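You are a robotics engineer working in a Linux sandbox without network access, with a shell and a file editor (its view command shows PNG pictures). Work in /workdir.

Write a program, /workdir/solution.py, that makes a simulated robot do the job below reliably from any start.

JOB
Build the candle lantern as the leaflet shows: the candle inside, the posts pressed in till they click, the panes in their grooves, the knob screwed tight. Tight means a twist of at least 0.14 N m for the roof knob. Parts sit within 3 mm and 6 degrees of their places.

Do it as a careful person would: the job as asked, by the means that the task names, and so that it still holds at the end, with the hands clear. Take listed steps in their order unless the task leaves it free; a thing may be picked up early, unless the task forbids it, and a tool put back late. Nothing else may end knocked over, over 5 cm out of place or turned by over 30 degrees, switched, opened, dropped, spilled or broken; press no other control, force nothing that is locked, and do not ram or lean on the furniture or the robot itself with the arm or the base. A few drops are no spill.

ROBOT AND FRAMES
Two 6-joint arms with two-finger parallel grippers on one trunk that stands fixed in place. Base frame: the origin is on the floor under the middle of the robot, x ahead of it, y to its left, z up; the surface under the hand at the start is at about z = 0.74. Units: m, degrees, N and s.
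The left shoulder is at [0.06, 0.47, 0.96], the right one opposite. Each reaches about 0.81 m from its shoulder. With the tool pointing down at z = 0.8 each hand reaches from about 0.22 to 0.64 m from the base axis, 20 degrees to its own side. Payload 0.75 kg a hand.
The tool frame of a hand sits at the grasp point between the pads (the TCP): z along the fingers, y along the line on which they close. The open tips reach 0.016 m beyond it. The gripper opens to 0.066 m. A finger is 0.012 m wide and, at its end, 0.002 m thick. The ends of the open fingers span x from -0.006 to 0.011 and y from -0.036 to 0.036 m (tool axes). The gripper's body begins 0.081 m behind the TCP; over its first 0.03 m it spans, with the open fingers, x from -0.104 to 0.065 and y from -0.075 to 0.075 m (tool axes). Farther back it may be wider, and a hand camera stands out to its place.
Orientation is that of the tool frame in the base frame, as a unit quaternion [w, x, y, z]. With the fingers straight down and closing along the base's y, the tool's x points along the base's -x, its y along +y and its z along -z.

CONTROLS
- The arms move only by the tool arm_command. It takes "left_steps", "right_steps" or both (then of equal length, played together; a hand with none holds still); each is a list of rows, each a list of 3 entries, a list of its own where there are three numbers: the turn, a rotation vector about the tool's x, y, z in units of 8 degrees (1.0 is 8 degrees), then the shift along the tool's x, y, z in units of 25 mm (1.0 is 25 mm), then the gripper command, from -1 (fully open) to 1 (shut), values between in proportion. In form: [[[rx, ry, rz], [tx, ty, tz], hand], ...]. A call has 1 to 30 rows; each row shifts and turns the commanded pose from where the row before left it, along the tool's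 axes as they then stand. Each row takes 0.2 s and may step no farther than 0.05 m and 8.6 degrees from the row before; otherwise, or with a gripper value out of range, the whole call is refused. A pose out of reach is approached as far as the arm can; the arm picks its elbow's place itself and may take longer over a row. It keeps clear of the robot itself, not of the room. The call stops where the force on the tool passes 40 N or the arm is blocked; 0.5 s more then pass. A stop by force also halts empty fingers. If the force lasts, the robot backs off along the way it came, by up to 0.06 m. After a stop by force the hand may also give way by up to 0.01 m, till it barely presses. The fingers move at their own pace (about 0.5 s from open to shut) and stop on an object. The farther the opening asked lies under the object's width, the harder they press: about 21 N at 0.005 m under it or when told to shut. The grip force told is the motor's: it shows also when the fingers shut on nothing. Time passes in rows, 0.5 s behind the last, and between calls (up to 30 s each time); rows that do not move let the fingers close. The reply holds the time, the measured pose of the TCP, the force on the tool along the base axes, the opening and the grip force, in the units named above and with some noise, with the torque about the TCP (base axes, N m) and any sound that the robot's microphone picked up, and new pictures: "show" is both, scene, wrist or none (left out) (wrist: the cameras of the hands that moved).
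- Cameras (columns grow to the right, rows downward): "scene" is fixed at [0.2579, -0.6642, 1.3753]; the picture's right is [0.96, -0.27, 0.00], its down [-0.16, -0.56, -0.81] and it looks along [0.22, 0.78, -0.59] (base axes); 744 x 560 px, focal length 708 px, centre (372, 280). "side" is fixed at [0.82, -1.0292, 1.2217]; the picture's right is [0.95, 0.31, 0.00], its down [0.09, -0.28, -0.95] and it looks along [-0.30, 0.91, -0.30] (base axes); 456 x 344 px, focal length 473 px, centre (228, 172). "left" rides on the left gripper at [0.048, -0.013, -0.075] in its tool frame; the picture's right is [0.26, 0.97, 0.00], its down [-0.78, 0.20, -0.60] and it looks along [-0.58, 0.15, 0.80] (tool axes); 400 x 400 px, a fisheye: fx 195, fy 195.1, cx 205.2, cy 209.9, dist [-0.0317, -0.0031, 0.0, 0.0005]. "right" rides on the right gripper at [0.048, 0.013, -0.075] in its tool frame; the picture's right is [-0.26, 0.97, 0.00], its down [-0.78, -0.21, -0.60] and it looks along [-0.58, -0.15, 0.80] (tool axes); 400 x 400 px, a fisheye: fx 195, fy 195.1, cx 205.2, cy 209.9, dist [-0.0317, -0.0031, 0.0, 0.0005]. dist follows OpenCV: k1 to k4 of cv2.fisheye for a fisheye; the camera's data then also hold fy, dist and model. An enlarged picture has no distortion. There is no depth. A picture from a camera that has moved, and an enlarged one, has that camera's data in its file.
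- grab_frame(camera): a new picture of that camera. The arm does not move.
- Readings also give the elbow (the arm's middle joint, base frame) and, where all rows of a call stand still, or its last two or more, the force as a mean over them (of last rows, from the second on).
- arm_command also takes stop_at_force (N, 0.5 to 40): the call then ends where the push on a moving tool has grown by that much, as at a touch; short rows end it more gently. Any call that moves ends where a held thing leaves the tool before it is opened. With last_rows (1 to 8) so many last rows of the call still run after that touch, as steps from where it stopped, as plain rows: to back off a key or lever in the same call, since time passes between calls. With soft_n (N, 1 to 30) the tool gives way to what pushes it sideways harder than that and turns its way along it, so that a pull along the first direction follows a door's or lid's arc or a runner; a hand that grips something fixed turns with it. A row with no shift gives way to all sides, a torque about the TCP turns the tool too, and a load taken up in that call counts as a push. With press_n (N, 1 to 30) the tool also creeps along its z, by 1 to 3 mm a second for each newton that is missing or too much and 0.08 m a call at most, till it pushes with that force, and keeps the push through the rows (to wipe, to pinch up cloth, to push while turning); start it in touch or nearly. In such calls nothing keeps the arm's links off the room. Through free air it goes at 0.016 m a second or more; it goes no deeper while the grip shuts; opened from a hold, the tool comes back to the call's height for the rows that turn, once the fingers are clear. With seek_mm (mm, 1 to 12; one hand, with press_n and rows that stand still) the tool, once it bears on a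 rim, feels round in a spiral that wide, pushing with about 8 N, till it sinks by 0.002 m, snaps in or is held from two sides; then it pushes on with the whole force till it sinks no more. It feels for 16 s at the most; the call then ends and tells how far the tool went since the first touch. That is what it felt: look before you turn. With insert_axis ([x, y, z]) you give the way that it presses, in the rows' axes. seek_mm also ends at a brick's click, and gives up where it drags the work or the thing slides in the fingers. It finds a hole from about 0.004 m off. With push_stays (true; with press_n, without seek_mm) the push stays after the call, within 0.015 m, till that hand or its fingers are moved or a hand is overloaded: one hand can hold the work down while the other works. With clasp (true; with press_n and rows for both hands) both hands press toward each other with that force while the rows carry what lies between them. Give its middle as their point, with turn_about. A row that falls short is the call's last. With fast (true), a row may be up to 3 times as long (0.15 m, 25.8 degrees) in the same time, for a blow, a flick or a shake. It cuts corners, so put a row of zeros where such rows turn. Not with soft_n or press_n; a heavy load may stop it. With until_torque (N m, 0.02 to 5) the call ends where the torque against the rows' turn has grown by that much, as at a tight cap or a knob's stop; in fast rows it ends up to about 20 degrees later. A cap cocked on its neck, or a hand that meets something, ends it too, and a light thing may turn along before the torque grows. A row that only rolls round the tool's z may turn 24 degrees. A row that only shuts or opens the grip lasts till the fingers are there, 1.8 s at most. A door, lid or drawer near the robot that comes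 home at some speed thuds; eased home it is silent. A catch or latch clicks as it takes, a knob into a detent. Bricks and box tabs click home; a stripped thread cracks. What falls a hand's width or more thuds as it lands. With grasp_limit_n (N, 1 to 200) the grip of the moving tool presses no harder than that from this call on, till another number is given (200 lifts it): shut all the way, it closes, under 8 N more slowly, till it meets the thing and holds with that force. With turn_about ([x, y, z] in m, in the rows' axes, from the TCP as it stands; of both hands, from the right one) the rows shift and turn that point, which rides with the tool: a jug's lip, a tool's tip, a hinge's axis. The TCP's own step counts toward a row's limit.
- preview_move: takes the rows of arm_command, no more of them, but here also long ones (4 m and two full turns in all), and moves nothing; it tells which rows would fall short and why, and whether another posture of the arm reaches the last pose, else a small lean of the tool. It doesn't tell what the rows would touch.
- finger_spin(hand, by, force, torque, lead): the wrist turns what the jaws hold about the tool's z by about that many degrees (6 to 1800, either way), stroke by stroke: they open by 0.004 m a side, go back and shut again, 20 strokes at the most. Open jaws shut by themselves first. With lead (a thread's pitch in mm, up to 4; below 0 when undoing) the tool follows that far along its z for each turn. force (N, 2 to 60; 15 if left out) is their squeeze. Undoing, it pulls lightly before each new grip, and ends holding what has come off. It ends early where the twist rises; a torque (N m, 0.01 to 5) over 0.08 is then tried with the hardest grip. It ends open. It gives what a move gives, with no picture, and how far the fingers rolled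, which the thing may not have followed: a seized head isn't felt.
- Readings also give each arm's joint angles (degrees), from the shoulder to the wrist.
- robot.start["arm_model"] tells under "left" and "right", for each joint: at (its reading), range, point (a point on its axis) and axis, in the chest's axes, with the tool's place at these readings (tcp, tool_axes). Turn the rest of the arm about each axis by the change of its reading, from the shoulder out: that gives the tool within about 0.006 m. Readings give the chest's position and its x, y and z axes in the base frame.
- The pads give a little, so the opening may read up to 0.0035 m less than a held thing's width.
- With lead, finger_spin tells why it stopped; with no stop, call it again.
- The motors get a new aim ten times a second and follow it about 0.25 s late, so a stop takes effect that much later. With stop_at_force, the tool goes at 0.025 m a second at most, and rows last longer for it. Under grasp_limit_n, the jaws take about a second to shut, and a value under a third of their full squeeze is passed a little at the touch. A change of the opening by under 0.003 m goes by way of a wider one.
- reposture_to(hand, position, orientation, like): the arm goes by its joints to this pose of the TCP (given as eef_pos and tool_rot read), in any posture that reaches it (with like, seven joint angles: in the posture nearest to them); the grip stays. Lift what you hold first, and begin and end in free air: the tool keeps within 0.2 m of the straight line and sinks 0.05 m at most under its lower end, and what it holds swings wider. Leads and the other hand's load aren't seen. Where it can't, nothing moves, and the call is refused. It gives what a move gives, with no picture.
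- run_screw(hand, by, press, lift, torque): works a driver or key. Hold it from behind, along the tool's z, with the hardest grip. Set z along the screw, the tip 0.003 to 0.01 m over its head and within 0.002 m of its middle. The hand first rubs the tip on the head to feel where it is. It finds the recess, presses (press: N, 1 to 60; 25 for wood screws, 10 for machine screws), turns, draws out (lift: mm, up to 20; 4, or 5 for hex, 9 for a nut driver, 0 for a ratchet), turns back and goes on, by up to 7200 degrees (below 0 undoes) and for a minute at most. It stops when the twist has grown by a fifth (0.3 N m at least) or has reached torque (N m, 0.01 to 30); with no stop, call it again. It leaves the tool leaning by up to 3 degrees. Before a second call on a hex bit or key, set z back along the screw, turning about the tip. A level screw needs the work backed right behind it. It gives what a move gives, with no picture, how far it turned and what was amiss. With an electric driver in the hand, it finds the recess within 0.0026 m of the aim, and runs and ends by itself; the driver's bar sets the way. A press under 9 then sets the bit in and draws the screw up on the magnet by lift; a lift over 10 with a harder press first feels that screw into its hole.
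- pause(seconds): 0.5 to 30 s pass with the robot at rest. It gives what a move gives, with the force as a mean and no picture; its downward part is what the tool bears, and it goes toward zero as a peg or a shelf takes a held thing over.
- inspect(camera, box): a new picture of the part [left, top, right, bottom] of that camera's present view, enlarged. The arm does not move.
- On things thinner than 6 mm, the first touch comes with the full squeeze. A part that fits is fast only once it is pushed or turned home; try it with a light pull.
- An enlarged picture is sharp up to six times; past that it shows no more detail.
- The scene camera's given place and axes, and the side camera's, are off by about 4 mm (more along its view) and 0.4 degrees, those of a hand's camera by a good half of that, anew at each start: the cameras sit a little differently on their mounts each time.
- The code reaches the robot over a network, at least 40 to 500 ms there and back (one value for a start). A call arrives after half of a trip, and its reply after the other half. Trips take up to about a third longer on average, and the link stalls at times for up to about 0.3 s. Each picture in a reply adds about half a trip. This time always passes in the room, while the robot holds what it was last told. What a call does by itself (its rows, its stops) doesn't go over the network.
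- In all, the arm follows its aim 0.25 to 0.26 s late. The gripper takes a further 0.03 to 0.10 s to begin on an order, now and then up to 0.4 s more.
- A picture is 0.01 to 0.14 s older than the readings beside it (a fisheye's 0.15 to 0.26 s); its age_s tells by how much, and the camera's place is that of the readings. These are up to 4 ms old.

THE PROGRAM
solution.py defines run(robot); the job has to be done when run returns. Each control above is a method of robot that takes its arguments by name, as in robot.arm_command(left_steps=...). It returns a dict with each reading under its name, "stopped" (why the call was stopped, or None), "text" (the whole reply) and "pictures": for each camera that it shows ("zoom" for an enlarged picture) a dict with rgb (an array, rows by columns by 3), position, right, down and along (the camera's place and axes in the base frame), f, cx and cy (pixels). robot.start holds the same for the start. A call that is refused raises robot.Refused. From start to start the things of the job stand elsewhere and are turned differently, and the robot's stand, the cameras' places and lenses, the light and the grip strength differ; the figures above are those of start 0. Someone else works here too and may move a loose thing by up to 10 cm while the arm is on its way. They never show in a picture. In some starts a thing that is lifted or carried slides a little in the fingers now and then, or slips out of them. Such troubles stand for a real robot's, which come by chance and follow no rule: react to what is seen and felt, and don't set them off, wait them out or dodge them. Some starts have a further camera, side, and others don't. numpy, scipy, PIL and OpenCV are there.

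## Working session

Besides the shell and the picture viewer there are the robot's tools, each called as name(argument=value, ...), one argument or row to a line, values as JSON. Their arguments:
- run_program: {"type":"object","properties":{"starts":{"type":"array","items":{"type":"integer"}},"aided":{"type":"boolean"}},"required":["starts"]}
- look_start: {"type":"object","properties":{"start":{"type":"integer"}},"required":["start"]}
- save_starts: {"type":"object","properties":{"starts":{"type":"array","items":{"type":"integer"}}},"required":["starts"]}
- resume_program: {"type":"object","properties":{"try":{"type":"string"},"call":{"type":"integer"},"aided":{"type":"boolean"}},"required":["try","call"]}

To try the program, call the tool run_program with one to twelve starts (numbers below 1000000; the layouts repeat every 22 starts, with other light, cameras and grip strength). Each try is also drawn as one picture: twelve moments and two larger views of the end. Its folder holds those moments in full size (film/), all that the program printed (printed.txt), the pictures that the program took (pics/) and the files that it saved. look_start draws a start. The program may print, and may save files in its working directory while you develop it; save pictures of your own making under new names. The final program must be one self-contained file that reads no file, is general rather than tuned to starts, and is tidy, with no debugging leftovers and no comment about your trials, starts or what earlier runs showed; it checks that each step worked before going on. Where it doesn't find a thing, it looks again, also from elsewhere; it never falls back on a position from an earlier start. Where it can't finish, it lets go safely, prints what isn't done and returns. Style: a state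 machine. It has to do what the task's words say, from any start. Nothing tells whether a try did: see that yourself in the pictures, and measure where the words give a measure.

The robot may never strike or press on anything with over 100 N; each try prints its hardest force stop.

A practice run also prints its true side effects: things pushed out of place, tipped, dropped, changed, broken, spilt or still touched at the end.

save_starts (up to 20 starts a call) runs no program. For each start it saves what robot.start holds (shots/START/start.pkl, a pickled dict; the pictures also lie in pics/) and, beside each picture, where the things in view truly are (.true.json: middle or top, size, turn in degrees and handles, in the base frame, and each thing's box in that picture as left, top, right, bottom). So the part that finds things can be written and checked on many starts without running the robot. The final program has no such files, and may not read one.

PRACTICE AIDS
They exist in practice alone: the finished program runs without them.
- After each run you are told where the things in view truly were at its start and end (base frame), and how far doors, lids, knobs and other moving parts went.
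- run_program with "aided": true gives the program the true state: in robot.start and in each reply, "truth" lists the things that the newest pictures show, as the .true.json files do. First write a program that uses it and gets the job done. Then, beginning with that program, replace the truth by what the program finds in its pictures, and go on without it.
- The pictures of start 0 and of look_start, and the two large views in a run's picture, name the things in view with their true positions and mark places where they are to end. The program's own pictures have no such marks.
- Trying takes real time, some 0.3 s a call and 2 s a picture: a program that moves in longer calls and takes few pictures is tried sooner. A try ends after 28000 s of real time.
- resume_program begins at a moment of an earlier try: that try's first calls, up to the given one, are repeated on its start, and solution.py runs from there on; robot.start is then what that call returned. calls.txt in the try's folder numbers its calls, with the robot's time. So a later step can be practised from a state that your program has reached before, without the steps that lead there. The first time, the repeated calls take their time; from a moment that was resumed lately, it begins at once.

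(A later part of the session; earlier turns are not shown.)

```bash
cd /workdir; cat src/60_plan.py
```

```text
# ---------------------------------------------------------------- grasps and paths

class Grip:
    """How a part is held and set in (mm, degrees, N).

    width: across the pads; height: of the pinch on the part; depth: of the pinch along the fingers from the TCP;
    folds: the part's symmetry about its axis; play: how much wider the fingers open; sink: how far the part slides
    into its seat, under that push; spots: where it may be pinched, the deeper the better; twists: of the pads against
    its faces; lead: how far ahead of the spot leaning fingers stand, so that their low corners lie on it.
    """

    def __init__(self, width, height, depth, folds, play, sink=0, push=0, spots=((0, 0, 0),), twists=(0,), steepest=40,
                 lead=0):
        self.width, self.height, self.depth, self.sink = width * MM, height * MM, depth * MM, sink * MM
        self.push, self.lead = push, lead * MM
        self.turns = np.arange(folds) * 2 * math.pi / folds
        self.pitches = np.arange(0, steepest + 1, 10) * DEG
        self.ways = [pose(np.array(spot) * MM, rot_z(twist * DEG)) for spot in spots for twist in twists]
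        self.opening = min(FULL_OPENING, self.width + play * MM)

    def holds(self, opening):
        return max(0.8 * MM, self.width - 4.5 * MM) < opening < self.width + 3 * MM

    def tool(self, pitch, way):
        """The tool's pose in the part's frame."""
        corner = max(0.0, self.depth - 0.009) * math.sin(pitch)
        reach = self.depth + max(0.0, pitch - 40 * DEG) * 0.015
        ahead = self.lead if pitch else 0.0
        return way @ pose((ahead, 0, self.height + corner), pointing(0, pitch)) @ pose((0, 0, -reach))


ROUND = 18
GRIPS = {
    "socket": Grip(46, 12.5, 12, ROUND, play=14, sink=RECESS_DEPTH, push=6),
    "candle": Grip(39, 37, 2, ROUND, play=18, sink=13, push=6, steepest=50),
    "post": Grip(18, 72, 2, 4, play=12, sink=TENON, push=14),
    "pane": Grip(3, 72, 2, 2, play=15, sink=POST_TOP, push=5, spots=((2, 0, 0), (11, 0, 4), (11, 0, 8), (11, 0, 12))),
    "frame": Grip(22, 7.5, 11, 4, play=14, sink=9, push=8, spots=((0, -44, 0), (0, 44, 0))),
    "roof": Grip(34, 46, 8, 4, play=18, sink=SPIGOT, push=7, twists=(0, 45)),
    "knob": Grip(26.6, 14.5, 8, ROUND, play=16, sink=12, push=4, steepest=50),
}
HANDLES = {
    "base": Grip(42.3, 20.5, 16, 4, play=12, push=6, spots=((0, -44.85, 0), (0, 44.85, 0)), lead=5),
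    "post": Grip(18, 56, 2, 4, play=12, steepest=20),
    "pane": Grip(3, 56, 6, 2, play=13),
}


class Carry:
    """A planned move of a part: the arm, the tool's pose in the part's frame, and where the part is to go."""

    def __init__(self, merit, thing, grip, arm, pitch, grasp, goal):
        self.merit, self.thing, self.grip = merit, thing, grip
        self.arm, self.pitch, self.grasp, self.goal = arm, pitch, grasp, goal


def spun(T, angle):
    return T @ pose(R=rot_z(angle))


def best_stance(arm, tools, rise, opening, obstacles, above=0.0):
    """Of the tool poses, the one with the most reach to spare and room around it, up to rise above it.

    Returns its merit, from 0 to 1, and its number, or None if none has a merit above the given one.
    """
    ranked = []
    for k, T in enumerate(tools):
        slack = min(arm.slack(T), arm.slack(lifted(T, rise)))
        if slack > 0:
            sideways = abs(arm.joints(T)[5]) / math.pi
            ranked.append((min(1.0, 0.3 + slack / (28 * DEG)) * (1 - 0.25 * sideways ** 2), k))
    best = None
    for ease, k in sorted(ranked, reverse=True):
        room = 1.0
        for height in (0.0, 0.025, 0.06):
            if ease * room > above:
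                hand = arm.hand_solids(lifted(tools[k], height), opening)
                room = min(room, (clearance(hand[:2], obstacles) + 0.001) / 0.012,
                           (min(clearance(hand[2:], obstacles), room_clearance(hand[2:])) - 0.003) / 0.016)
        if ease * room > above:
            above, best = ease * room, (ease * room, k)
    return best


def plan_carry(world, arms, thing, goals, sink=0.0, pitches=None, beside=(), drag=False):
    """The best way to take the thing to one of the goals; beside are things that the fingers may come near.

    With drag, the thing is a handle: it keeps its turn, and what it stands in comes along.
    """
    grip = (HANDLES if drag else GRIPS)[thing.kind]
    here = world.solids([thing, *beside])
    there = world.solids([*world.members(thing.root), *beside]) if drag else here
    best = None
    for pitch in grip.pitches if pitches is None else pitches:
        for arm in arms:
            for way in grip.ways:
                liking = (1 - 0.5 * pitch - 10 * way[0, 3]) * (1 - 30 * way[2, 3])
                liking *= 0.75 ** thing.failures.count((arm, pitch))
                tool = grip.tool(pitch, way)
                grasps = [spun(np.eye(4), angle) @ tool for angle in grip.turns]
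                for choice in np.arange(len(grasps)).reshape((-1, 1) if drag else (1, -1)):
                    floor = (best.merit if best else 0.03) / liking
                    take = best_stance(arm, [thing.T @ grasps[k] for k in choice], 0.03, grip.opening, here, floor)
                    if take is None:
                        continue
                    ends = [spun(goal, angle) for goal in goals for angle in grip.turns[choice]]
                    leave = best_stance(arm, [end @ tool for end in ends], sink + 0.02, grip.opening, there, floor)
                    if leave is not None:
                        k = choice[take[1]]
                        best = Carry(min(take[0], leave[0]) * liking, thing, grip, arm, pitch, grasps[k],
                                     spun(ends[leave[1]], -grip.turns[k]))
    return best


def within_reach(arm, T):
    """T, drawn toward the shoulder as far as the arm needs."""
    for _ in range(60):
        q = arm.joints(T)
        if q[2] > JOINT_LOW[2] and q[1] < JOINT_HIGH[1]:
            break
        T = shifted(T, unit((arm.shoulder[:3, 3] - T[:3, 3]) * (1, 1, 0)) * 0.004)
    return T


def plan_path(world, arm, goal, pace):
    """Joint angles that lead up, over and down to goal, no higher than the things in the way demand."""
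    start = arm.tool
    held = [thing for thing in world.things if thing.root.parent is arm]
    obstacles = world.solids(held)

    def room(T):
        bodies = arm.hand_solids(T, arm.asked if not held else arm.opening)
        bodies += [(thing.shape, T @ inv(start) @ thing.T) for thing in held]
        return min(clearance(bodies, obstacles), room_clearance(bodies))

    ample = 0.048 if held and arm.held.kind in ("candle", "post", "pane") else 0.03
    needed = min(ample, 0.9 * max(room(start), 0.01), 0.9 * max(room(goal), 0.01))
    best = None
    for height in np.arange(min(start[2, 3], goal[2, 3]), 1.13, 0.025):
        up, down = (within_reach(arm, lifted(T, max(0.0, height - T[2, 3]))) for T in (start, goal))
        first, last = arm.joints(up), arm.joints(down)
        count = 1 + int(max(norm(up[:3, 3] - down[:3, 3]) / pace, np.abs(last - first).max() / (4 * pace)))
        shares = (1 - np.cos(np.linspace(0, math.pi, count + 3)[1:])) / 4 + np.linspace(0, 0.5, count + 3)[1:]
        over = [first + (last - first) * share for share in shares]
        spare = 1.0
        for q, share in zip(over, shares):
            far = min(share, 1 - share) * norm(up[:3, 3] - down[:3, 3])
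            spare = min(spare, room(arm.tool_at(q)) - min(ample, needed + 0.3 * far))
            if spare < (best[0] if best else -1.0):
                break
        else:
            best = (spare, arm.line(start, up, pace) + over + arm.line(down, goal, 0.6 * pace))
            if spare >= 0:
                break
    return best[1] if best else arm.line(start, goal, 0.6 * pace)


# ---------------------------------------------------------------- laying out the work

SHOULDERS = np.array([[0.06, 0.47], [0.06, -0.47]])
UPRIGHT_REACH = 0.551
RACK_SHIFT, RACK_TURN = 0.037, 21 * DEG
ASIDE_COSTS = {"socket": 1.0, "candle": 1.2, "knob": 0.7, "frame": 2.2, "roof": 3.5}
HAUL_COST, RIGHT_HAND_COST, BARRED = 1.3, 3.0, 100.0


class Haul:
    """A way (x, y, yaw) on which to drag a thing over the table, and the parts that stand on it."""

    def __init__(self, thing, way, blockers, cost):
        self.thing, self.way, self.blockers, self.cost = thing, way, blockers, cost
        self.stays = np.allclose(way[0], way[-1])
        self.goal = on_table(way[-1])
        self.carry = None


def footprint(thing):
    return apply(thing.T, np.vstack([thing.shape.points[::4], thing.shape.corners]))[:, :2]


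def gaps(places, shape, thing):
    if np.linalg.norm(places[..., :2] - thing.T[:2, 3], axis=-1).min() > shape.radius + thing.shape.radius + 0.04:
        return np.full(places.shape[:-1], 0.04)
    return box_distances(places, shape, footprint(thing)).min(-1)


def edge_spare(world, places, shape):
    """How far the shape at each place keeps from the table's near edge."""
    hx, hy, _ = shape.corners.max(0)
    return places[..., 0] - hx * np.abs(np.cos(places[..., 2])) - hy * np.abs(np.sin(places[..., 2])) - world.edge


def wrist_distance(centres, yaws):
    """How far from the left shoulder the wrist is when a pane that stands so is held with a fair lean."""
    lean = 0.085 * np.stack([np.cos(yaws), np.sin(yaws)], axis=-1)
    return np.minimum(*(np.linalg.norm(centres + side * lean - SHOULDERS[0], axis=-1) for side in (-1, 1)))


def reach_cost(spare, ample):
    return np.maximum(ample - spare, 0) / 0.016 + np.maximum(0.004 - spare, 0) / 0.002


def site_costs(world, places, leeway=0.0):
    """How hard it is for the arms to build with the base at each place."""
    xy, yaw = places[..., :2], places[..., 2]
    left, right = (np.linalg.norm(xy - shoulder, axis=-1) for shoulder in SHOULDERS)
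    spare = [UPRIGHT_REACH - np.minimum(left, right), 0.695 - right, edge_spare(world, places, SHAPES["base"]) + 0.024]
    for a in yaw + np.arange(4).reshape(-1, *[1] * yaw.ndim) * math.pi / 2:
        spare.append(0.57 - wrist_distance(xy + POST_SPAN * MM * np.stack([np.sin(a), -np.cos(a)], axis=-1), a))
    return reach_cost(np.min(spare, axis=0) + leeway, 0.028) + RIGHT_HAND_COST * (left > UPRIGHT_REACH + leeway)


def ranked_hauls(world, thing, ends, bows, costs, room):
    """The cheapest hauls along bowed ways to those ends. The first end is where the thing stands."""
    start = place_of(thing.T)
    share = np.linspace(0, 1, 9)[:, None, None]
    across = (ends - start)[:, [1, 0, 2]] * (1, -1, 0) * bows[:, None]
    ways = (start + (ends - start) * share + across * 4 * share * (1 - share)).transpose(1, 0, 2)
    moves = np.arange(len(ends)) > 0
    costs = costs + moves * (HAUL_COST + np.abs(bows) + 3 * np.linalg.norm((ends - start) * (1, 1, 0.1), axis=1))
    costs += BARRED * (moves & (np.linalg.norm((ends - start) * (1, 1, 0.09), axis=1) < 0.016))
    blocked = {}
    for other in world.roots():
        if other is not thing:
            near = gaps(ways, thing.shape, other)
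            blocked[other] = moves & ((near.min(1) < np.minimum(0.012, near[:, 0] - 0.002)) | (near[:, -1] < room))
            costs += np.where(blocked[other], ASIDE_COSTS.get(other.kind, BARRED),
                              moves * np.maximum(2.2 * room - near[:, -1], 0) * 15)
    return [Haul(thing, ways[k], [other for other in blocked if blocked[other][k]], costs[k])
            for k in np.argsort(costs)[:30] if k == 0 or costs[k] < BARRED]


def base_hauls(world):
    """Ways to sites where a hand, best the left one, can stand upright over the lantern and both hands reach it."""
    base = world.one("base")
    start = place_of(base.T)
    grid = np.array(np.meshgrid(np.arange(0.31, 0.48, 0.01), np.arange(-0.09, 0.16, 0.01),
                                start[2] + np.arange(-45, 46, 15) * DEG, np.arange(-0.3, 0.31, 0.15))).reshape(4, -1).T
    costs = site_costs(world, grid[:, :3])
    easy = (costs < 1) | ((costs >= RIGHT_HAND_COST) & (costs < RIGHT_HAND_COST + 1))
    grid = np.vstack([np.r_[start, 0], grid[easy]])
    costs = site_costs(world, grid[:, :3], leeway=0.007 * (np.arange(len(grid)) == 0))
    return ranked_hauls(world, base, grid[:, :3], grid[:, 3], costs, 0.017)


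def rack_ends(world, rack, shifts, turns):
    """Where the rack stands, and places that it may take: those so shifted and turned from its home."""
    start, home = place_of(rack.T), place_of(rack.home)
    ends = np.array([(x, y, turn_) for x, y in shifts for turn_ in turns]) + home
    ends[:, 2] = start[2] + wrap(ends[:, 2] - start[2])
    return np.vstack([start, ends[edge_spare(world, ends, rack.shape) > -0.012]]), home


def pane_rack_hauls(world):
    """Ways that bring the farthest pane in the rack within the left arm's reach."""
    rack = world.one("pane rack")
    steps = np.arange(-0.036, 0.037, 0.006)
    ends, home = rack_ends(world, rack, [(x, y) for x in steps for y in steps if math.hypot(x, y) < RACK_SHIFT],
                           np.linspace(-RACK_TURN, RACK_TURN, 15))
    across = np.stack([-np.sin(ends[:, 2]), np.cos(ends[:, 2])], axis=-1)
    spare = np.min([np.ones(len(ends))] + [0.592 - wrist_distance(ends[:, :2] + across * pane.local[1, 3], ends[:, 2])
                                           for pane in world.children(rack)], axis=0)
    strays = np.square(np.c_[ends[:, :2] - home[:2], wrap(ends[:, 2] - home[2])] / (RACK_SHIFT, RACK_SHIFT, RACK_TURN))
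    costs = reach_cost(spare, 0.024) + 0.3 * strays.sum(1)
    return ranked_hauls(world, rack, ends, np.zeros(len(ends)), costs, 0.005)


def post_rack_hauls(world):
    """Shifts of the post rack, ranked by how well they make room for the base and the pane rack."""
    rack, base = world.one("post rack"), world.one("base")
    if apart(rack.T, rack.home) > RACK_SHIFT / 2:
        return []
    shifts = [RACK_SHIFT * np.array([math.cos(a), math.sin(a)]) for a in np.arange(12) * math.pi / 6]
    ends, _ = rack_ends(world, rack, shifts, [0.0])
    hauls = ranked_hauls(world, rack, ends, np.zeros(len(ends)), np.zeros(len(ends)), 0.008)
    before, least = (rack.T, base.T), math.inf
    for haul in hauls:
        if haul.cost + HAUL_COST < least:
            rack.put(haul.goal)
            site = base_hauls(world)[0]
            base.put(site.goal)
            haul.cost += site.cost + pane_rack_hauls(world)[0].cost
            least = min(least, haul.cost)
            rack.put(before[0])
            base.put(before[1])
        else:
            haul.cost = math.inf
    return sorted(hauls, key=lambda haul: haul.cost)


def pull_share(arm, way):
    """How much of the way leads toward the shoulder. The soft arm pulls far better than it pushes sideways."""
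    steps = np.diff(way[:, :2], axis=0)
    inward = sum(step @ unit(arm.shoulder[:2, 3] - place) for step, place in zip(steps, way[:, :2]))
    return inward / max(0.05, np.linalg.norm(steps, axis=1).sum())


def plan_haul(world, arms, hauls):
    """The first of the hauls for which a hand finds a good hold; None if staying is better."""
    for haul in hauls:
        if haul.stays:
            break
        thing = haul.thing
        move = haul.goal @ inv(thing.T)
        carries = [plan_carry(world, [arm], handle, [move @ handle.T], beside=haul.blockers, drag=True)
                   for arm in arms for handle in ([thing] if thing.kind == "base" else world.children(thing))]
        haul.carry = max((carry for carry in carries if carry and carry.merit > 0.15), default=None,
                         key=lambda carry: carry.merit + (thing.kind == "base") * 1.5 * pull_share(carry.arm, haul.way))
        if haul.carry:
            return haul
    return None


def free_spots(world, thing, kept=None):
    """Poses on bare table with finger room for the thing, off the way of a haul that is to be kept free."""
    half = thing.shape.corners[:, :2].max()
    places = np.array(np.meshgrid(np.arange(world.edge + 0.012 + half, 0.64, 0.02), np.arange(half - 0.26, 0.45, 0.02),
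                                  [yaw_of(thing.T)])).reshape(3, -1).T
    others = [other for other in world.roots() if other is not thing]
    free = np.all([gaps(places, thing.shape, other) > 0.02 for other in others], axis=0)
    ways = [(other.shape, place_of(other.T)[None]) for other in others]
    for shape, way in ways + ([(kept.thing.shape, kept.way)] if kept else []):
        free &= box_distances(way, shape, places).min(0) > half + 0.03
    return [on_table(place) for place in places[free]]


def plan_relay(world, arms, thing, spots):
    """A carry to one of the spots, the earlier in the list the better."""
    best = None
    for arm in arms:
        near = [T for T in spots if apart(T, arm.shoulder) < 0.68]
        for first in range(0, min(len(near), 60), 6):
            carry = plan_carry(world, [arm], thing, near[first:first + 6])
            if carry and (best is None or carry.merit > best.merit + 0.05):
                best = carry
            if carry and carry.merit > 0.5 - first / 60:
                break
    return best


def awkwardness(arms, T, site, room):
    """How far a spot lies out of easy reach, too near to the table's edge, or within that room round the site."""
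    far = min(apart(T, arm.shoulder) for arm in arms)
    return max(0.0, far - 0.56) + max(0.0, room - apart(T, site)) + max(0.0, 0.29 - T[0, 3])


def plan_aside(world, arms, thing, kept):
    """A carry out of the way of a haul, to a free spot nearby from which the thing can be taken again later."""
    site = kept.goal if kept.thing.kind == "base" else world.one("base").T
    room = 0.0 if thing.kind in ("socket", "candle") else 0.18
    spots = free_spots(world, thing, kept)
    spots.sort(key=lambda T: apart(T, thing.T) + 3 * awkwardness(arms, T, site, room))
    return plan_relay(world, arms, thing, spots)


def plan_handover(world, arms, thing, taker):
    """A carry to a free spot where the taker gets a better hold of the thing."""
    base = world.one("base")
    spots = sorted((T for T in free_spots(world, thing) if apart(T, thing.T) > 0.03),
                   key=lambda T: apart(T, thing.T) + 3 * max(0.0, 0.17 - apart(T, base.T)))
    for reach in (0.56, 0.67):
        carry = plan_relay(world, arms, thing, [T for T in spots if 0.25 < apart(T, taker.shoulder) < reach])
        if carry:
            return carry
    return None


def plan_righting(world, arms, thing):
    """A carry that turns a toppled part about the line of the pads and lets it go where it will come to stand.

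    One that stands on its head is laid on its side first; one that lies awkwardly is first laid down elsewhere.
    """
    grip, obstacles, site, tilt = GRIPS[thing.kind], world.solids([thing]), world.one("base").T, thing.shape.tilt
    pinch, rest = apply(thing.shape.stance, (0, 0, grip.height)), math.pi / 2 * (tilt > 2)
    spots = sorted(free_spots(world, thing), key=lambda T: apart(T, thing.T) + 3 * awkwardness(arms, T, site, 0.17))
    best = Carry(0.01, thing, grip, None, None, None, None)
    for (left, liking), arm, lean, roll in itertools.product(
            ((rest, 1.0), (rest + 10 * DEG, 0.9), (rest + 20 * DEG, 0.6), (tilt, 0.1)),
            arms, np.arange(-40, 51, 10) * DEG, (0, math.pi)):
        grasp = pose(pinch, pointing(0, -lean) @ rot_z(roll)) @ pose((0, 0, -max(grip.depth + 0.002, 0.020 - pinch[2])))
        take = abs(tilt - lean - left) < 52 * DEG and best_stance(arm, [thing.T @ grasp], 0.03, grip.opening, obstacles)
        stance = SHAPES[thing.kind].toppled(left).stance @ inv(thing.shape.stance)
        near = [T for T in spots if take and (left < 0.5 or 0.3 < apart(T, arm.shoulder) < 0.5)]
        for first in range(0, len(near), 20):
            share = liking * (1 - first / 300) * 0.75 ** thing.failures.count((arm, lean))
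            ends = [upright(*T[:3, 3], arm.heading_to(T[:3, 3]) + way * DEG) @ stance
                    for T in near[first:first + 20:2] for way in (0, -25, 25, -50, 50)]
            if take[0] * share <= best.merit:
                break
            leave = best_stance(arm, [end @ grasp for end in ends], 0.02, grip.opening, obstacles, best.merit / share)
            if leave:
                best = Carry(min(take[0], leave[0]) * share, thing, grip, arm, lean, grasp, ends[leave[1]])
    return best if best.arm else None
```

```bash
cd /workdir; cat src/70_work.py
```

```text
# ---------------------------------------------------------------- handling

FIRM_HOLD = np.r_[1.5 * MM, 0.8 * MM, 0.8 * MM, 0.3 * DEG, 0.5 * DEG, 0.3 * DEG]
LOOSE_HOLD = np.r_[3 * MM, 0.8 * MM, 3 * MM, 0.3 * DEG, 4 * DEG, 0.3 * DEG]
SLIDES = np.array([(along, across) for along in np.arange(-8, 29, 1.5) for across in np.arange(-8, 8.1, 1.0)]) * MM
WORK_AREA = np.array([(x, y, z) for x in (0.24, 0.72) for y in (-0.3, 0.36) for z in (TABLE, TABLE + 0.11)])
# Where each hand may wait: x, y and heading.
RESTS = {"left": ((0.28, 0.48, 0), (0.45, 0.48, 0)),
         "right": ((0.25, -0.70, -50), (0.11, -0.76, -80), (0.50, -0.55, 0))}
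# Where the left hand looks from: x, y, z, heading, pitch and roll. The right hand mirrors it.
SURVEY = ((0.40, 0.22, 0.99, 0, 25, 0), (0.50, 0.16, 0.97, -35, 15, 0), (0.36, 0.10, 1.00, 40, 30, 0),
          (0.47, 0.02, 0.98, 5, 35, 0), (0.33, 0.03, 0.98, -30, 15, 0), (0.54, 0.24, 1.00, 30, 5, 0),
          (0.42, 0.14, 1.02, -55, 25, 0), (0.50, 0.08, 0.93, 0, 25, 145), (0.50, 0.08, 0.93, 0, 25, -145))


def top_of(thing):
    return apply(thing.T, thing.shape.corners)[:, 2].max() + (0.009 if thing.kind in ("post", "roof") else 0)


def rest_pose(arm, eye):
    """The place to wait in which the arm hides the least of the table from that eye."""
    def hidden(T):
        tiles = np.array([(x, y, TABLE) for x, y in TILES])
        return np.any([shape.hides(apply(inv(where), tiles), apply(inv(where), eye))
                       for shape, where in arm.solids(arm.joints(T))], axis=0).sum() // 4
    return min((pose((x, y, 1.0), pointing(heading * DEG)) for x, y, heading in RESTS[arm.name]), key=hidden)


def slid_fit(views, shape, hold, tool, others):
    """The best fit of a held part among all the ways in which it may have slid and swung from that hold.

    A slide upward is the less likely. The roof is held by its round chimney, so it may also have spun.
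    """
    group, spins = [(shape, hold)], np.arange(-12, 13, 4) * DEG if shape is SHAPES["roof"] else np.zeros(1)
    down = unit(-tool[2, :3] * (1, 0, 1))
    shifts = SLIDES @ np.array([down, np.cross((0, 1, 0), down)])
    starts = []
    for band in np.arange(-28, 29, 4):
        swings = np.array([pose(R=rot_y((band + tip) * DEG)) for tip in (-4 / 3, 0, 4 / 3)])
        poses = tool @ swings.repeat(len(shifts), 0)
        poses[:, :3, 3] += np.tile(shifts, (3, 1)) @ tool[:3, :3].T
        outlines = [Outline(view, group, tool @ pose(down * 0.008, rot_y(band * DEG)), others) for view in views]
        for spin in (spun(hold, angle) @ inv(hold) for angle in spins):
            scores = mean_scores(outlines, poses @ spin, 2)
            starts.append((scores.max(), poses[scores.argmax()] @ spin))
    starts.sort(key=lambda start: -start[0])
    play = adjoint(hold)[:, 5] * spins.max() / 4
    fits = [refine(views, group, T, LOOSE_HOLD, others, play=play) for _, T in starts[:6]]
    best = max(fits, key=lambda fit: fit.match - 2 * max(0.0, fit.T[2, 3] - tool[2, 3]))
    return Fit(best.T @ hold, best.count, best.support, best.match)


class Worker:
    """The two arms, the room's camera and the picture of the table that they share."""

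    def __init__(self, robot):
        self.robot = robot
        self.arms = [Arm(robot, "left"), Arm(robot, "right")]
        self.scene = Watcher(robot, "scene", self.arms)
        self.rests = {arm: rest_pose(arm, View(robot.start["pictures"]["scene"]).T[:3, 3]) for arm in self.arms}
        self.world = World()
        self.troubles = 0

    def other(self, arm):
        return self.arms[arm is self.arms[0]]

    def park(self, arm):
        if apart(arm.tool, self.rests[arm]) > 0.05:
            arm.follow(plan_path(self.world, arm, self.rests[arm], 0.04))

    def travel(self, arm, goal):
        self.park(self.other(arm))
        arm.follow(plan_path(self.world, arm, goal, 0.025 if arm.held else 0.04))

    def rise(self, arm, height, pace=0.01):
        arm.glide(within_reach(arm, lifted(arm.tool, height)), pace, free=False)

    def scene_view(self):
        return self.scene.zoom(self.scene.look(), WORK_AREA)

    def overview(self):
        """The work area as the room's camera sees it, with both arms out of the way."""
        for arm in self.arms:
            self.park(arm)
        return self.scene_view()

    def survey_views(self, arm, stations=SURVEY):
        views = []
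        for x, y, z, heading, pitch, roll in stations:
            point = (x, y * arm.side, z)
            T = pose(point, pointing(arm.heading_to(point) + heading * DEG * arm.side, pitch * DEG))
            T = within_reach(arm, spun(T, roll * DEG))
            while clearance(arm.hand_solids(T, arm.asked), self.world.solids()) < 0.04:
                T = within_reach(arm, lifted(T, 0.02))
            self.travel(arm, T)
            views.append(arm.look())
        return views

    def look_round(self):
        """Views by the room's camera and by each empty hand; after each further trouble from other stations."""
        views, first = [self.overview()], 1 + 3 * max(0, self.troubles - 1)
        dev_snap(self, views[0])  #D
        for arm in self.arms:
            views += [] if arm.held else self.survey_views(arm, [SURVEY[(first + k) % 7] for k in range(3)])
        return views

    def review(self, scanned, views):
        """Checks each thing on the table against the views, and searches the scanned ones for those that are lost."""
        world = self.world
        for thing in world.roots():
            group, others = world.group(thing)
            fit = refine(views, group, thing.T, ON_TABLE, others)
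            print("  review", thing.kind, round(fit.match, 2), fit.count, fmt(gap(thing.T, fit.T)))  #D
            if fit.match > PRESENT:
                thing.put(on_table(place_of(fit.T)))
            elif fit.count > 20:
                thing.lose()
        for thing in world.lost():
            find(scanned, views, world, thing)

    def map_table(self, fixed, moving):
        """Finds the flaws of the arms and cameras from the things, and more things from the mended views."""
        world, views = self.world, fixed + moving
        for _ in range(3):
            for view in moving:
                aim_view(view, world)
            for thing, supports in calibrate(views, world).items():
                if thing.kind not in FOLDS or np.median(supports or [0]) < 0.65:
                    thing.lose((None, thing.T))
            missing = [thing for thing in world.lost() if thing.kind in FOLDS]
            self.review(fixed + moving[2::3], views)
            if all(thing.lost for thing in missing):
                break
        supports = calibrate(views, world, reaches=(3, 2))
        print("  supports", {t.kind: round(float(np.median(s)), 2) for t, s in supports.items() if s})  #D
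        return views

    def check_neighbours(self, view, thing):
        """Makes sure that the things which the view shows large still stand where they did."""
        for other in self.world.roots():
            if other is not thing.root and other.shape.radius > 0.1 * norm(other.T[:3, 3] - view.T[:3, 3]):
                group, others = self.world.group(other)
                fit = refine([view], group, other.T, ON_TABLE, others)
                if fit.count: print("  other", other.kind, round(fit.match, 2), fit.count)  #D
                if fit.count > 40 and fit.match < 0.25:
                    raise Trouble(f"the {other.kind} is not where it was")

    def track(self, views, thing, without=None):
        """Brings the place of a thing on the table, with all that rides on it, up to date."""
        root = thing.root
        group, others = self.world.group(root, without)
        fit = refine(views, group, root.T, ON_TABLE, others)
        for _ in range(2):
            if fit.support < 0.6 or fit.match < PRESENT:
                start, _ = sweep(views, group, fit.T, 0.02, 0.001, np.arange(-9, 10, 3) * DEG, others)
                fit = max(fit, refine(views, group, start, ON_TABLE, others), key=lambda f: f.match)
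        print("  track", root.kind, round(fit.support, 2), round(fit.match, 2), fit.count, fmt(gap(root.T, fit.T)))  #D
        if fit.support < 0.45 or fit.match < PRESENT or fit.count < 15:
            raise Trouble(f"the {root.kind} is not where it was")
        root.put(on_table(place_of(fit.T)))

    def check_grip(self, arm):
        if not GRIPS[arm.held.kind].holds(arm.opening):
            raise Trouble(f"the {arm.held.kind} has left the fingers")

    def check_hold(self, arm, views):
        """Brings the held part's place in the fingers up to date; it may have slid or tipped between the pads."""
        self.check_grip(arm)
        thing, hold = arm.held, arm.holds[-1]
        others, spin = self.world.solids([thing]), adjoint(hold)[:, 5] * 2 * DEG * (thing.kind == "roof")
        fit = refine(views, [(thing.shape, hold)], arm.tool, FIRM_HOLD, others, (8, 6, 4, 2.5, 2), spin)
        print("  hold", round(fit.support, 2), round(fit.match, 2), fit.count, fmt(gap(arm.tool, fit.T)), round(arm.opening * 1000, 1))  #D
        fit.T = fit.T @ hold
        if fit.support < 0.8:
            slid = max((slid_fit(views, thing.shape, former, arm.tool, others) for former in arm.holds[-3:]),
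                       key=lambda fit: fit.match)
            print("   slid?", round(slid.support, 2), round(slid.match, 2), fmt(gap(arm.tool, slid.T @ inv(hold))))  #D
            if slid.support > max(0.6, fit.support + 0.08) and slid.match > fit.match:
                fit = slid
                arm.holds.append(inv(arm.tool) @ fit.T)
        thing.put(fit.T, arm)
        return fit

    def pinch(self, carry):
        """Goes over the part, looks where it is, comes down and shuts the fingers on it."""
        thing, arm, grip = carry.thing, carry.arm, carry.grip
        height = max(0.04, top_of(thing) + 0.035 - (thing.T @ carry.grasp)[2, 3])
        arm.asked = grip.opening
        self.travel(arm, within_reach(arm, lifted(thing.T @ carry.grasp, height)))
        view = arm.look()
        self.track([view], thing)
        if not self.troubles:
            self.check_neighbours(view, thing)
        arm.settle(within_reach(arm, lifted(thing.T @ carry.grasp, height - 0.012)), 2 * MM, 3 * MM, tries=2)
        miss = arm.settle(thing.T @ carry.grasp, 0.8 * MM, 1.5 * MM, tries=3)
        if norm(miss) > 6 * MM:
            raise Trouble(f"the hand does not get to the {thing.kind}")
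        if thing.kind == "base":
            arm.glide(thing.T @ carry.grasp, free=False, push=-grip.push * UP)
            miss = gap(thing.T @ carry.grasp, arm.tool)[:3]  #D
        arm.grip(0.0, grasp_limit_n=200)
        print("  pinch", thing.kind, "miss", (miss * 1000).round(1), "opening %.1f" % (arm.opening * 1000))  #D
        if not grip.holds(arm.opening):
            raise Trouble(f"the fingers missed the {thing.kind}")

    def take(self, carry):
        thing, arm = carry.thing, carry.arm
        self.pinch(carry)
        off = gap(arm.tool, thing.T @ carry.grasp) * (1, 0, 1, 0, 1, thing.kind == "roof")
        arm.held, arm.holds = thing, [nudged(np.eye(4), off) @ inv(carry.grasp)]
        thing.put(arm.tool @ arm.holds[0], arm)

    def back_off(self, arm):
        """Takes a hand up from whatever it touches. It keeps a part that it still holds."""
        if arm.held and not GRIPS[arm.held.kind].holds(arm.opening):
            arm.held.lose()
            arm.held = None
        if apart(arm.tool, self.rests[arm]) > 0.05:
            arm.friction = Friction()
            arm.relax()
            if not arm.held:
                arm.grip(max(arm.asked, arm.opening + 0.012))
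            self.rise(arm, 0.05)

    def withdraw(self, carry):
        """Opens the fingers and draws them up clear of the part."""
        arm = carry.arm
        arm.relax()
        arm.grip(carry.grip.opening)
        arm.held = None
        self.rise(arm, max(0.03, top_of(carry.thing) + 0.045 - arm.tool[2, 3]))
```

```bash
cd /workdir; cat src/90_machine.py
```

```text
# ---------------------------------------------------------------- the job

SEATED = np.r_[2 * MM, 2 * MM, 2 * MM, 3 * DEG, 3 * DEG, 3 * DEG]
ON_STUD = np.r_[0.5 * MM, 0.5 * MM, 5 * MM, 0.5 * DEG, 0.5 * DEG, 0.1 * DEG]
BESIDE = {"socket": ("base",), "candle": ("base", "socket"), "frame": ("post", "pane"), "roof": ("frame", "knob"),
          "knob": ("roof",)}
HAULS = {"socket": {"post rack": post_rack_hauls, "base": base_hauls}, "pane": {"pane rack": pane_rack_hauls}}
RACK_SINKS = {"post rack": TENON * MM, "pane rack": 0.018}
ROLL_RANGE = 160 * DEG
TIGHT = 0.2


class Seat:
    """A place in the lantern, in the base's frame (mm), and the part that sits in it."""

    def __init__(self, kind, x, y, z, quarter=0):
        self.kind, self.local, self.part = kind, upright(x * MM, y * MM, z * MM, quarter * math.pi / 2), None


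def lantern_seats():
    top = BASE_TOP + POST_TOP
    return [Seat("socket", 0, 0, BASE_TOP - RECESS_DEPTH), Seat("candle", 0, 0, BASE_TOP - RECESS_DEPTH + SOCKET_FLOOR),
            *(Seat("post", sx * POST_SPAN, sy * POST_SPAN, BASE_TOP) for sx, sy in CORNERS),
            *(Seat("pane", x * POST_SPAN, y * POST_SPAN, BASE_TOP, x) for x, y in ((0, 1), (1, 0), (0, -1), (-1, 0))),
            Seat("frame", 0, 0, top), Seat("roof", 0, 0, top + FRAME_TOP - SPIGOT),
            Seat("knob", 0, 0, top + FRAME_TOP - SPIGOT + CHIMNEY_TOP)]


class Job:
    """A carry under way. Its goal rides with the holder, if it has one; it fills the seat, if it has one."""

    def __init__(self, carry, holder=None, sink=0.0, seat=None):
        self.carry, self.arm, self.thing = carry, carry.arm, carry.thing
        self.holder, self.sink, self.seat = holder, sink, seat
        self.local = inv(holder.T) @ carry.goal if holder else carry.goal
        self.origin = (self.thing.parent, self.thing.local)
        self.tries = self.setbacks = 0
        self.threading = False

    def turn_back(self):
        """Makes the place that the part came from its goal."""
        self.holder, self.local = self.origin
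        self.sink = RACK_SINKS.get(self.holder.kind, self.sink) if self.holder else 0.0
        self.seat, self.tries, self.threading = None, 0, False

    @property
    def goal(self):
        return self.holder.T @ self.local if self.holder else self.local

    @property
    def covers(self):
        """Whether the held part hides its seat from the hand's camera."""
        return self.seat is not None and self.seat.kind == "roof"

    @property
    def height(self):
        return self.thing.T[2, 3] - self.goal[2, 3]

    def tool(self, height):
        """The tool's pose that holds the part so high over its goal. From the third try on it feels round it."""
        aside = 0.0 if self.tries < 2 else 2.2 * MM if self.thing.kind in ("frame", "roof") else 1.2 * MM
        way = self.tries * 137 * DEG
        return shifted(self.goal, (aside * math.cos(way), aside * math.sin(way), height)) @ inv(self.thing.local)


class Builder(Worker):
    """The state machine. Each state is a method that returns the name of the next."""

    def __init__(self, robot):
        super().__init__(robot)
        self.seats = lantern_seats()
        self.job = self.haul = None
        self.record = self.attempts = 0

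    def work(self, state="survey"):
        while state:
            dev_state(self, state)  #D
            try:
                state = getattr(self, state)()
            except Trouble as trouble:
                print(f"{state}: {trouble}")
                self.troubles += 1
                state = ("report" if state == "clear" else "clear" if state == "give_up"
                         else "recover" if self.troubles < 7 else "give_up")

    @property
    def base(self):
        return self.world.one("base")

    def open_seats(self):
        """The empty seats of the step that is due, the farthest from the left shoulder first."""
        empty = [seat for seat in self.seats if seat.part is None]
        return sorted((seat for seat in empty if seat.kind == empty[0].kind),
                      key=lambda seat: -apart(self.base.T @ seat.local, self.arms[0].shoulder))

    def spare_parts(self, kind):
        """The parts of a kind that are not yet built in, the nearest to the left shoulder first."""
        used = [seat.part for seat in self.seats]
        return sorted((thing for thing in self.world.all(kind) if thing not in used),
                      key=lambda thing: apart(thing.T, self.arms[0].shoulder))

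    # -- looking

    def survey(self):
        """Looks over the table with all the cameras, from many places."""
        world = self.world
        fixed = [self.scene_view(), self.overview()]
        self.review(fixed, fixed)
        views = self.map_table(fixed, [view for arm in reversed(self.arms) for view in self.survey_views(arm)])
        for arm in self.arms: print(arm.name, (arm.flaws / np.r_[[DEG] * 6, [MM] * 3, [DEG] * 3, [MM] * 3, [DEG] * 3]).round(1))  #D
        world.edge = near_edge(views, world)
        for thing in world.roots():
            thing.home = thing.T
        return "recover" if world.lost() else "decide"

    def recover(self):
        """Draws the hands back, looks where everything is now, and goes on from there."""
        job = self.job
        for arm in self.arms:
            self.back_off(arm)
        if self.world.edge is None:
            return "survey"
        if job and job.arm.held and job.threading and self.roof_hangs():
            return "carry"
        if job and not job.arm.held and not (job.seat and job.seat.part):
            job.thing.lose(job.origin, (job.holder, job.local))
            job.thing.failures.append((job.arm, job.carry.pitch))
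        goal = job and job.goal
        self.audit()
        if not (job and job.arm.held):
            return "decide"
        job.setbacks, job.threading = job.setbacks + 1, False
        outdated = apart(goal, job.goal) > 0.02 or job.seat not in (None, *self.open_seats())
        if outdated or job.tries >= 8 or job.setbacks == 3:
            job.turn_back()
        return "carry"

    def audit(self):
        """Looks round the table and at the roof or the part just set in, and empties its seat if it is not in it."""
        views = self.look_round()
        self.review(views[::2], views)
        for seat in self.seats:
            part, doubted = seat.part, seat.kind == "roof" or self.job and self.job.seat is seat
            if part and doubted and seat.kind != "post" and not self.base.lost:
                fit = seek(views, self.world, part, part.T)
                if fit.count > 40 and not sits(fit, part.T):
                    print(f"audit: the {part.kind} is out of its seat")
                    seat.part = None
                    part.lose((part.parent, part.local))
                    find(views[::2], views, self.world, part)
        if self.base.lost or self.world.lost() and self.troubles < 3:
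            raise Trouble("not found: " + ", ".join(thing.kind for thing in self.world.lost()))

    def examine(self):
        """Looks closely at a round part that has fallen. If it does not stand, it is to be set upright."""
        world = self.world
        thing = next(thing for thing in world.roots() if thing.unsure or thing.shape.tilt)
        arm = min(self.arms, key=lambda arm: apart(thing.T, arm.shoulder))
        (x, y, z), size = apply(thing.T, thing.shape.middle), thing.shape.radius + 0.016
        views = []
        for heading in (-35, 35):
            view, = self.survey_views(arm, [(x, y * arm.side, z + 0.07, heading, 5, 0)])
            views.append(arm.zoom(view, [(x + sx * size, y + sy * size, z) for sx, sy in CORNERS]))
        find_stance(views, world, thing)
        for view in views: overlay(view, [(alone(thing), thing.T)], "stance")  #D
        if not thing.shape.tilt:
            return "decide"
        carry = plan_righting(world, self.arms, thing)
        if carry is None and thing.kind == "knob":
            carry = plan_handover(world, self.arms, thing, arm)
        if carry is None:
            raise Trouble(f"no way found to set the {thing.kind} upright")
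        self.job = Job(carry)
        return "fetch"

    # -- choosing

    def decide(self):
        self.job, seats = None, self.open_seats()
        filled = sum(seat.part is not None for seat in self.seats)
        if filled > self.record:
            self.record, self.attempts, self.troubles = filled, 0, 0
        self.attempts += 1
        if self.attempts > 20:
            return "give_up"
        if not seats:
            return "inspect"
        if any(thing.unsure or thing.shape.tilt for thing in self.world.roots()):
            return "examine"
        self.haul = self.due_haul(seats[0].kind)
        if self.haul and not self.haul.blockers:
            return "drag"
        carry = self.haul and plan_aside(self.world, self.arms, self.haul.blockers[0], self.haul)
        self.job = Job(carry) if carry else self.due_job(seats)
        if self.job is None:
            raise Trouble(f"no way found to go on with the {seats[0].kind}")
        return "sight" if self.job.covers and self.job.thing.parent is None else "fetch"

    def due_haul(self, step):
        for kind, planner in HAULS.get(step, {}).items():
            haul = self.world.one(kind).hauled < 5 and plan_haul(self.world, self.arms, planner(self.world))
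            if haul:
                return haul
        return None

    def screwing_arms(self, goal):
        """The arms that can stand upright over the knob's place; at first only those that do so with ease."""
        point = apply(goal, (0, 0, GRIPS["knob"].height + GRIPS["knob"].depth + 0.03))
        slacks = [arm.slack(pose(point, pointing(arm.heading_to(point)))) for arm in self.arms]
        least = np.clip(max(slacks) / 2, 0, 10 * DEG) if self.attempts < 5 else 0
        return [arm for arm, slack in zip(self.arms, slacks) if slack > least]

    def due_job(self, seats):
        """A carry into one of the seats, or else to a spot on the table from where that will be possible."""
        kind, base = seats[0].kind, self.base
        grip, arms, pitches = GRIPS[kind], self.arms, None
        if kind == "knob":
            arms, pitches = self.screwing_arms(base.T @ seats[0].local), [0.0]
        beside = [thing for thing in self.world.members(base) if thing.kind in BESIDE.get(kind, ())]
        parts, best = self.spare_parts(kind), None
        for seat in seats:
            for part in parts:
                carry = plan_carry(self.world, arms, part, [base.T @ seat.local], grip.sink, pitches, beside)
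                if carry and (best is None or carry.merit > best.carry.merit):
                    best = Job(carry, base, grip.sink, seat)
                if best and best.carry.merit > 0.25:
                    return best
        loose = parts and kind in ASIDE_COSTS and parts[0].parent is None
        if loose and arms and (best is None or kind == "knob" and self.attempts < 4):
            taker = min(arms, key=lambda arm: apart(parts[0].T, arm.shoulder))
            carry = plan_handover(self.world, self.arms, parts[0], taker)
            return Job(carry) if carry else best
        return best

    # -- moving the base and the racks

    def drag(self):
        thing, carry, way = self.haul.thing, self.haul.carry, self.haul.way
        arm = carry.arm
        print("  drag", thing.kind, (way[-1] - way[0]) / (MM, MM, DEG), "merit", round(carry.merit, 2), arm.name, show(carry.grasp))  #D
        thing.hauled += 1
        self.pinch(carry)
        link = inv(thing.T) @ arm.tool
        length = np.linalg.norm(np.diff(way, axis=0) * (1, 1, 0.12), axis=1).sum()
        shares = np.linspace(0, 1, 2 + int(length / 0.011))[1:]
        places = np.array([np.interp(shares, np.linspace(0, 1, len(way)), column) for column in way.T]).T
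        if thing.kind == "base":
            places = np.vstack([places, way[-1] + 0.005 * unit((way[-1] - way[-2]) * (1, 1, 0))])
        try:
            lag = arm.haul([on_table(place) @ link for place in places], carry.grip.push)
        finally:
            thing.put(on_table(place_of(arm.tool @ inv(link))))
        self.withdraw(carry)
        self.track([arm.look()], thing)
        print("  dragged, off", (place_of(thing.T) - way[-1]) / (MM, MM, DEG))  #D
        if lag > 0.015:
            raise Trouble(f"the {thing.kind} did not follow")
        return "decide"

    # -- carrying a part

    def sight(self):
        """The part will hide its seat from the hand's camera, so the empty hand first looks from the same place."""
        job, arm = self.job, self.job.arm
        self.travel(arm, lifted(job.goal @ job.carry.grasp, job.sink + 0.01))
        self.track([arm.look()], job.holder)
        return "fetch"

    def fetch(self):
        job = self.job
        print("  plan", job.thing.kind, "seat" if job.seat else "table", round(job.carry.merit, 2), job.arm.name, show(job.thing.T @ job.carry.grasp), "->", show(job.goal @ job.carry.grasp))  #D
        if job.thing.kind == "knob" and job.thing.parent:
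            self.pinch(job.carry)
            return "screw"
        self.take(job.carry)
        self.rise(job.arm, 0.03, 0.005)
        self.check_hold(job.arm, [job.arm.look()])
        if job.seat and job.thing.kind == "knob":
            job.local = spun(job.local, job.arm.joints(job.tool(0))[5] + ROLL_RANGE - 10 * DEG)
        return "carry"

    def carry(self):
        job = self.job
        self.travel(job.arm, within_reach(job.arm, job.tool(job.sink + 0.033)))
        return "align"

    def look_at_job(self):
        """Measures the held part and its holder in the same pictures. Gives how far that shifted the tool's goal.

        Near its stud the knob may catch the thread and draw the roof along, so the lantern is measured only before.
        """
        job, arm, thing = self.job, self.job.arm, self.job.thing
        before, views = job.tool(0), [arm.look()]
        if thing.kind in ("post", "pane"):
            views.append(arm.zoom(views[0], apply(thing.T, thing.shape.corners[thing.shape.corners[:, 2] < 0.02])))
        self.check_grip(arm)
        if job.holder and not job.covers and not job.threading:
            self.track(views, job.holder)
            job.threading = thing.kind == "knob"
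        fit = self.check_hold(arm, views)
        if job.seat and fit.support < 0.6 and fit.match < 0.45:
            raise Trouble(f"the {thing.kind} cannot be made out in the fingers")
        return apart(before @ thing.local, job.tool(0) @ thing.local)

    def align(self):
        job = self.job
        tip = (0, 0, -TENON * MM if job.thing.kind == "post" else 0)
        self.look_at_job()
        job.arm.settle(job.tool(job.sink + 0.008), 1.5 * MM, 2 * MM, apply(job.thing.local, tip), tries=3)
        for _ in range(3 if job.holder else 0):
            shift = self.look_at_job()
            miss = job.arm.settle(job.tool(job.sink + 0.006), 0.5 * MM, 2 * MM, apply(job.thing.local, tip))
            print("  aligned", round(shift * 1000, 2), (miss * 1000).round(2), "off", fmt(gap(job.goal, job.thing.T)))  #D
            if norm(miss * (1, 1, 0.5)) > 4 * MM:
                raise Trouble(f"the {job.thing.kind} does not come to rest over its place")
            if shift < 1.2 * MM:
                break
        return "insert"

    def lower(self, height, pace=0.003, push=None):
        """Lowers the held part to that height over its goal. Gives by how much it stayed above that."""
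        job = self.job
        job.arm.glide(job.tool(height), pace, free=False, push=None if push is None else -UP * push)
        print("  lower %.1f push %s:" % (height * 1000, push), fmt(gap(job.goal, job.thing.T)), job.arm.force, round(job.arm.opening * 1000, 1))  #D
        return job.height - height

    def insert(self):
        job = self.job
        if job.holder is None:
            self.lower(0.0, push=4)
            return "release"
        ways = {"post": self.press_post, "pane": self.slide_pane, "knob": self.start_knob}
        if ways.get(job.seat and job.seat.kind, self.set_in)():
            return "screw" if job.seat and job.seat.kind == "knob" else "release"
        job.arm.glide(job.tool(job.sink + 0.012), 0.005, free=False)
        job.tries += 1
        print("retry:", job.thing.kind, job.tries)  #D
        if job.tries >= 8:
            raise Trouble(f"the {job.thing.kind} does not go in")
        return "align"

    def set_in(self):
        self.lower(0.0)
        return self.lower(0.0, push=min(8, self.job.carry.grip.push)) < min(3.5 * MM, 0.6 * self.job.sink)

    def press_post(self):
        arm, snaps = self.job.arm, self.job.arm.snaps
        if self.lower(0.003) > 0.006 and self.lower(0.003, push=6) > 0.006:
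            return False
        for push in (self.job.carry.grip.push, 20, 26):
            self.lower(0.0, push=push)
            if arm.snaps > snaps:
                return True
        return False

    def slide_pane(self):
        job = self.job
        if self.lower(job.sink - 0.011) > 0.005 and self.lower(job.sink - 0.011, push=3) > 0.005:
            return False
        self.look_at_job()
        off = gap(job.goal, job.thing.T)
        print("  entered", fmt(off))  #D
        if abs(off[1]) + 0.04 * abs(off[5]) > 0.005 or job.height > job.sink - 0.004:
            return False
        if self.lower(job.sink / 2, 0.006) > 0.008 or self.lower(0.002, 0.006) > 0.008:
            return False
        self.lower(0.0)
        return self.lower(0.0, push=job.carry.grip.push) < 0.008

    def start_knob(self):
        return self.lower(THREAD * MM, push=self.job.carry.grip.push) < 3.5 * MM

    def release(self):
        job, thing = self.job, self.job.thing
        self.check_grip(job.arm)
        thing.put(job.goal, job.holder)
        job.arm.held = None
        if job.seat:
            job.seat.part = thing
        self.withdraw(job.carry)
        if thing.shape.tilt:
            thing.put(on_table((*apply(thing.T, thing.shape.middle)[:2], 0.0)))
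            return "decide"
        view = job.arm.look()
        if job.holder is None:
            self.track([view], thing)
            return "decide"
        if not job.covers:
            self.track([view], job.holder, without=thing)
        fit = refine([view], alone(thing), thing.T, SEATED, self.world.solids([thing]))
        print("  seated", round(fit.support, 2), fit.count, fmt(gap(thing.T, fit.T)), "match", round(fit.match, 2))  #D
        if not sits(fit, thing.T):
            raise Trouble(f"the {thing.kind} does not sit right")
        return "decide"

    # -- the knob

    def roof_hangs(self):
        """Whether the held knob has drawn the roof up with it."""
        job, roof = self.job, self.world.one("roof")
        T = job.thing.T @ inv(lifted(job.goal, THREAD * MM)) @ roof.T
        fit = refine([job.arm.look()], alone(roof), T, ASKEW, self.world.solids([roof]))
        print("  hangs?", round(fit.support, 2), round(fit.match, 2), fit.count, fmt(gap(T, fit.T)))  #D
        return fit.support > 0.7 and norm(gap(T, fit.T)[:3]) < 0.01

    def rest_knob(self, height):
        """From here on the knob rides on the roof's stud, that high over its seat."""
        job, knob = self.job, self.job.thing
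        knob.put(lifted(job.goal, height), self.world.one("roof"))
        job.arm.held, job.origin = None, (knob.parent, knob.local)

    def bear_on_knob(self):
        """Grips the knob hard and presses it down, so that the roof stays in the frame while it is turned."""
        arm = self.job.arm
        arm.grip(0.0, grasp_limit_n=200)
        if not self.job.carry.grip.holds(arm.opening):
            raise Trouble("the fingers missed the knob")
        arm.glide(lifted(arm.tool, -1.5 * MM), free=False, push=-4 * UP)

    def regrip_knob(self):
        """Opens the fingers, turns the wrist back, looks how far down the knob is and centres the hand on it."""
        job, arm, knob = self.job, self.job.arm, self.job.thing
        arm.relax()
        arm.grip(job.carry.grip.opening)
        arm.roll(-ROLL_RANGE - arm.q[5], 23 * DEG, rests=1)
        view = arm.look()
        self.track([view], job.holder, without=knob)
        fit = refine([view], alone(knob), lifted(job.goal, job.height), ON_STUD, self.world.solids([knob]))
        print("  knob", round(fit.support, 2), round(fit.match, 2), fit.count, fmt(gap(job.goal, fit.T)))  #D
        if fit.support < 0.5:
            raise Trouble("the knob is not on its stud")
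        self.rest_knob(fit.T[2, 3] - job.goal[2, 3])
        goal = knob.T @ job.carry.grip.tool(0.0, np.eye(4))
        miss = arm.settle(spun(goal, arm.q[5] - arm.joints(goal)[5]), 0.8 * MM, 1.5 * MM, tries=3)
        print("  centred", (miss * 1000).round(1))  #D
        if norm(miss) > 8 * MM:
            raise Trouble("the hand does not get back onto the knob")

    def screw(self):
        job, arm = self.job, self.job.arm
        self.rest_knob(job.height)
        for _ in range(14):
            self.bear_on_knob()
            pace = 5 if job.height < 2.6 * MM else 20
            snug = arm.roll(ROLL_RANGE - arm.q[5], pace * DEG, until_torque=0.1)
            print("  stroke", snug, "q5 %.0f" % (arm.q[5] / DEG), round(arm.twist, 2), arm.force, round(arm.opening * 1000, 1))  #D
            self.regrip_knob()
            if snug and job.height < 2.5 * MM:
                return "tighten"
        raise Trouble("the knob does not run down")

    def tighten(self):
        """Turns on in small steps till the twist, less that of the idle wrist, shows the knob to be tight."""
        job, arm = self.job, self.job.arm

        def twists(count):
            for _ in range(count):
                arm.roll(1.5 * DEG, 2 * DEG, rests=3)
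                yield arm.twist

        idle = np.mean(list(twists(5))[1:])
        self.bear_on_knob()
        felt = [0.0]
        for twist in twists(60):
            felt.append(twist - idle)
            if np.mean(felt[-2:]) > TIGHT or (len(felt) > 8 and min(felt[-7:]) > 0.16):
                job.seat.part = job.thing
                break
        print("  tighten idle", round(idle, 3), np.round(felt, 2).tolist())  #D
        self.withdraw(job.carry)
        if job.seat.part is None:
            raise Trouble("the knob does not come tight")
        return "decide"

    # -- the end

    def inspect(self):
        self.audit()
        return "decide" if self.open_seats() else "clear"

    def give_up(self):
        """Takes a part that a hand still holds back to where it came from."""
        job = self.job
        if job and job.arm.held:
            job.turn_back()
            self.travel(job.arm, within_reach(job.arm, job.tool(job.sink + 0.02)))
            job.arm.settle(job.tool(job.sink + 0.006), 0.5 * MM, 2 * MM)
            self.lower(0.0, push=4)
            job.thing.put(job.goal, job.holder)
            self.withdraw(job.carry)
        return "clear"

    def clear(self):
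        for arm in self.arms:
            if arm.asked < arm.opening:
                arm.grip(arm.opening + 0.012)
            self.back_off(arm)
            self.park(arm)
        return "report"

    def report(self):
        missing = [seat.kind for seat in self.seats if seat.part is None]
        print("not done: " + ", ".join(missing) if missing else "The lantern is built.")
        return None


def run(robot):
    Builder(robot).work()
```

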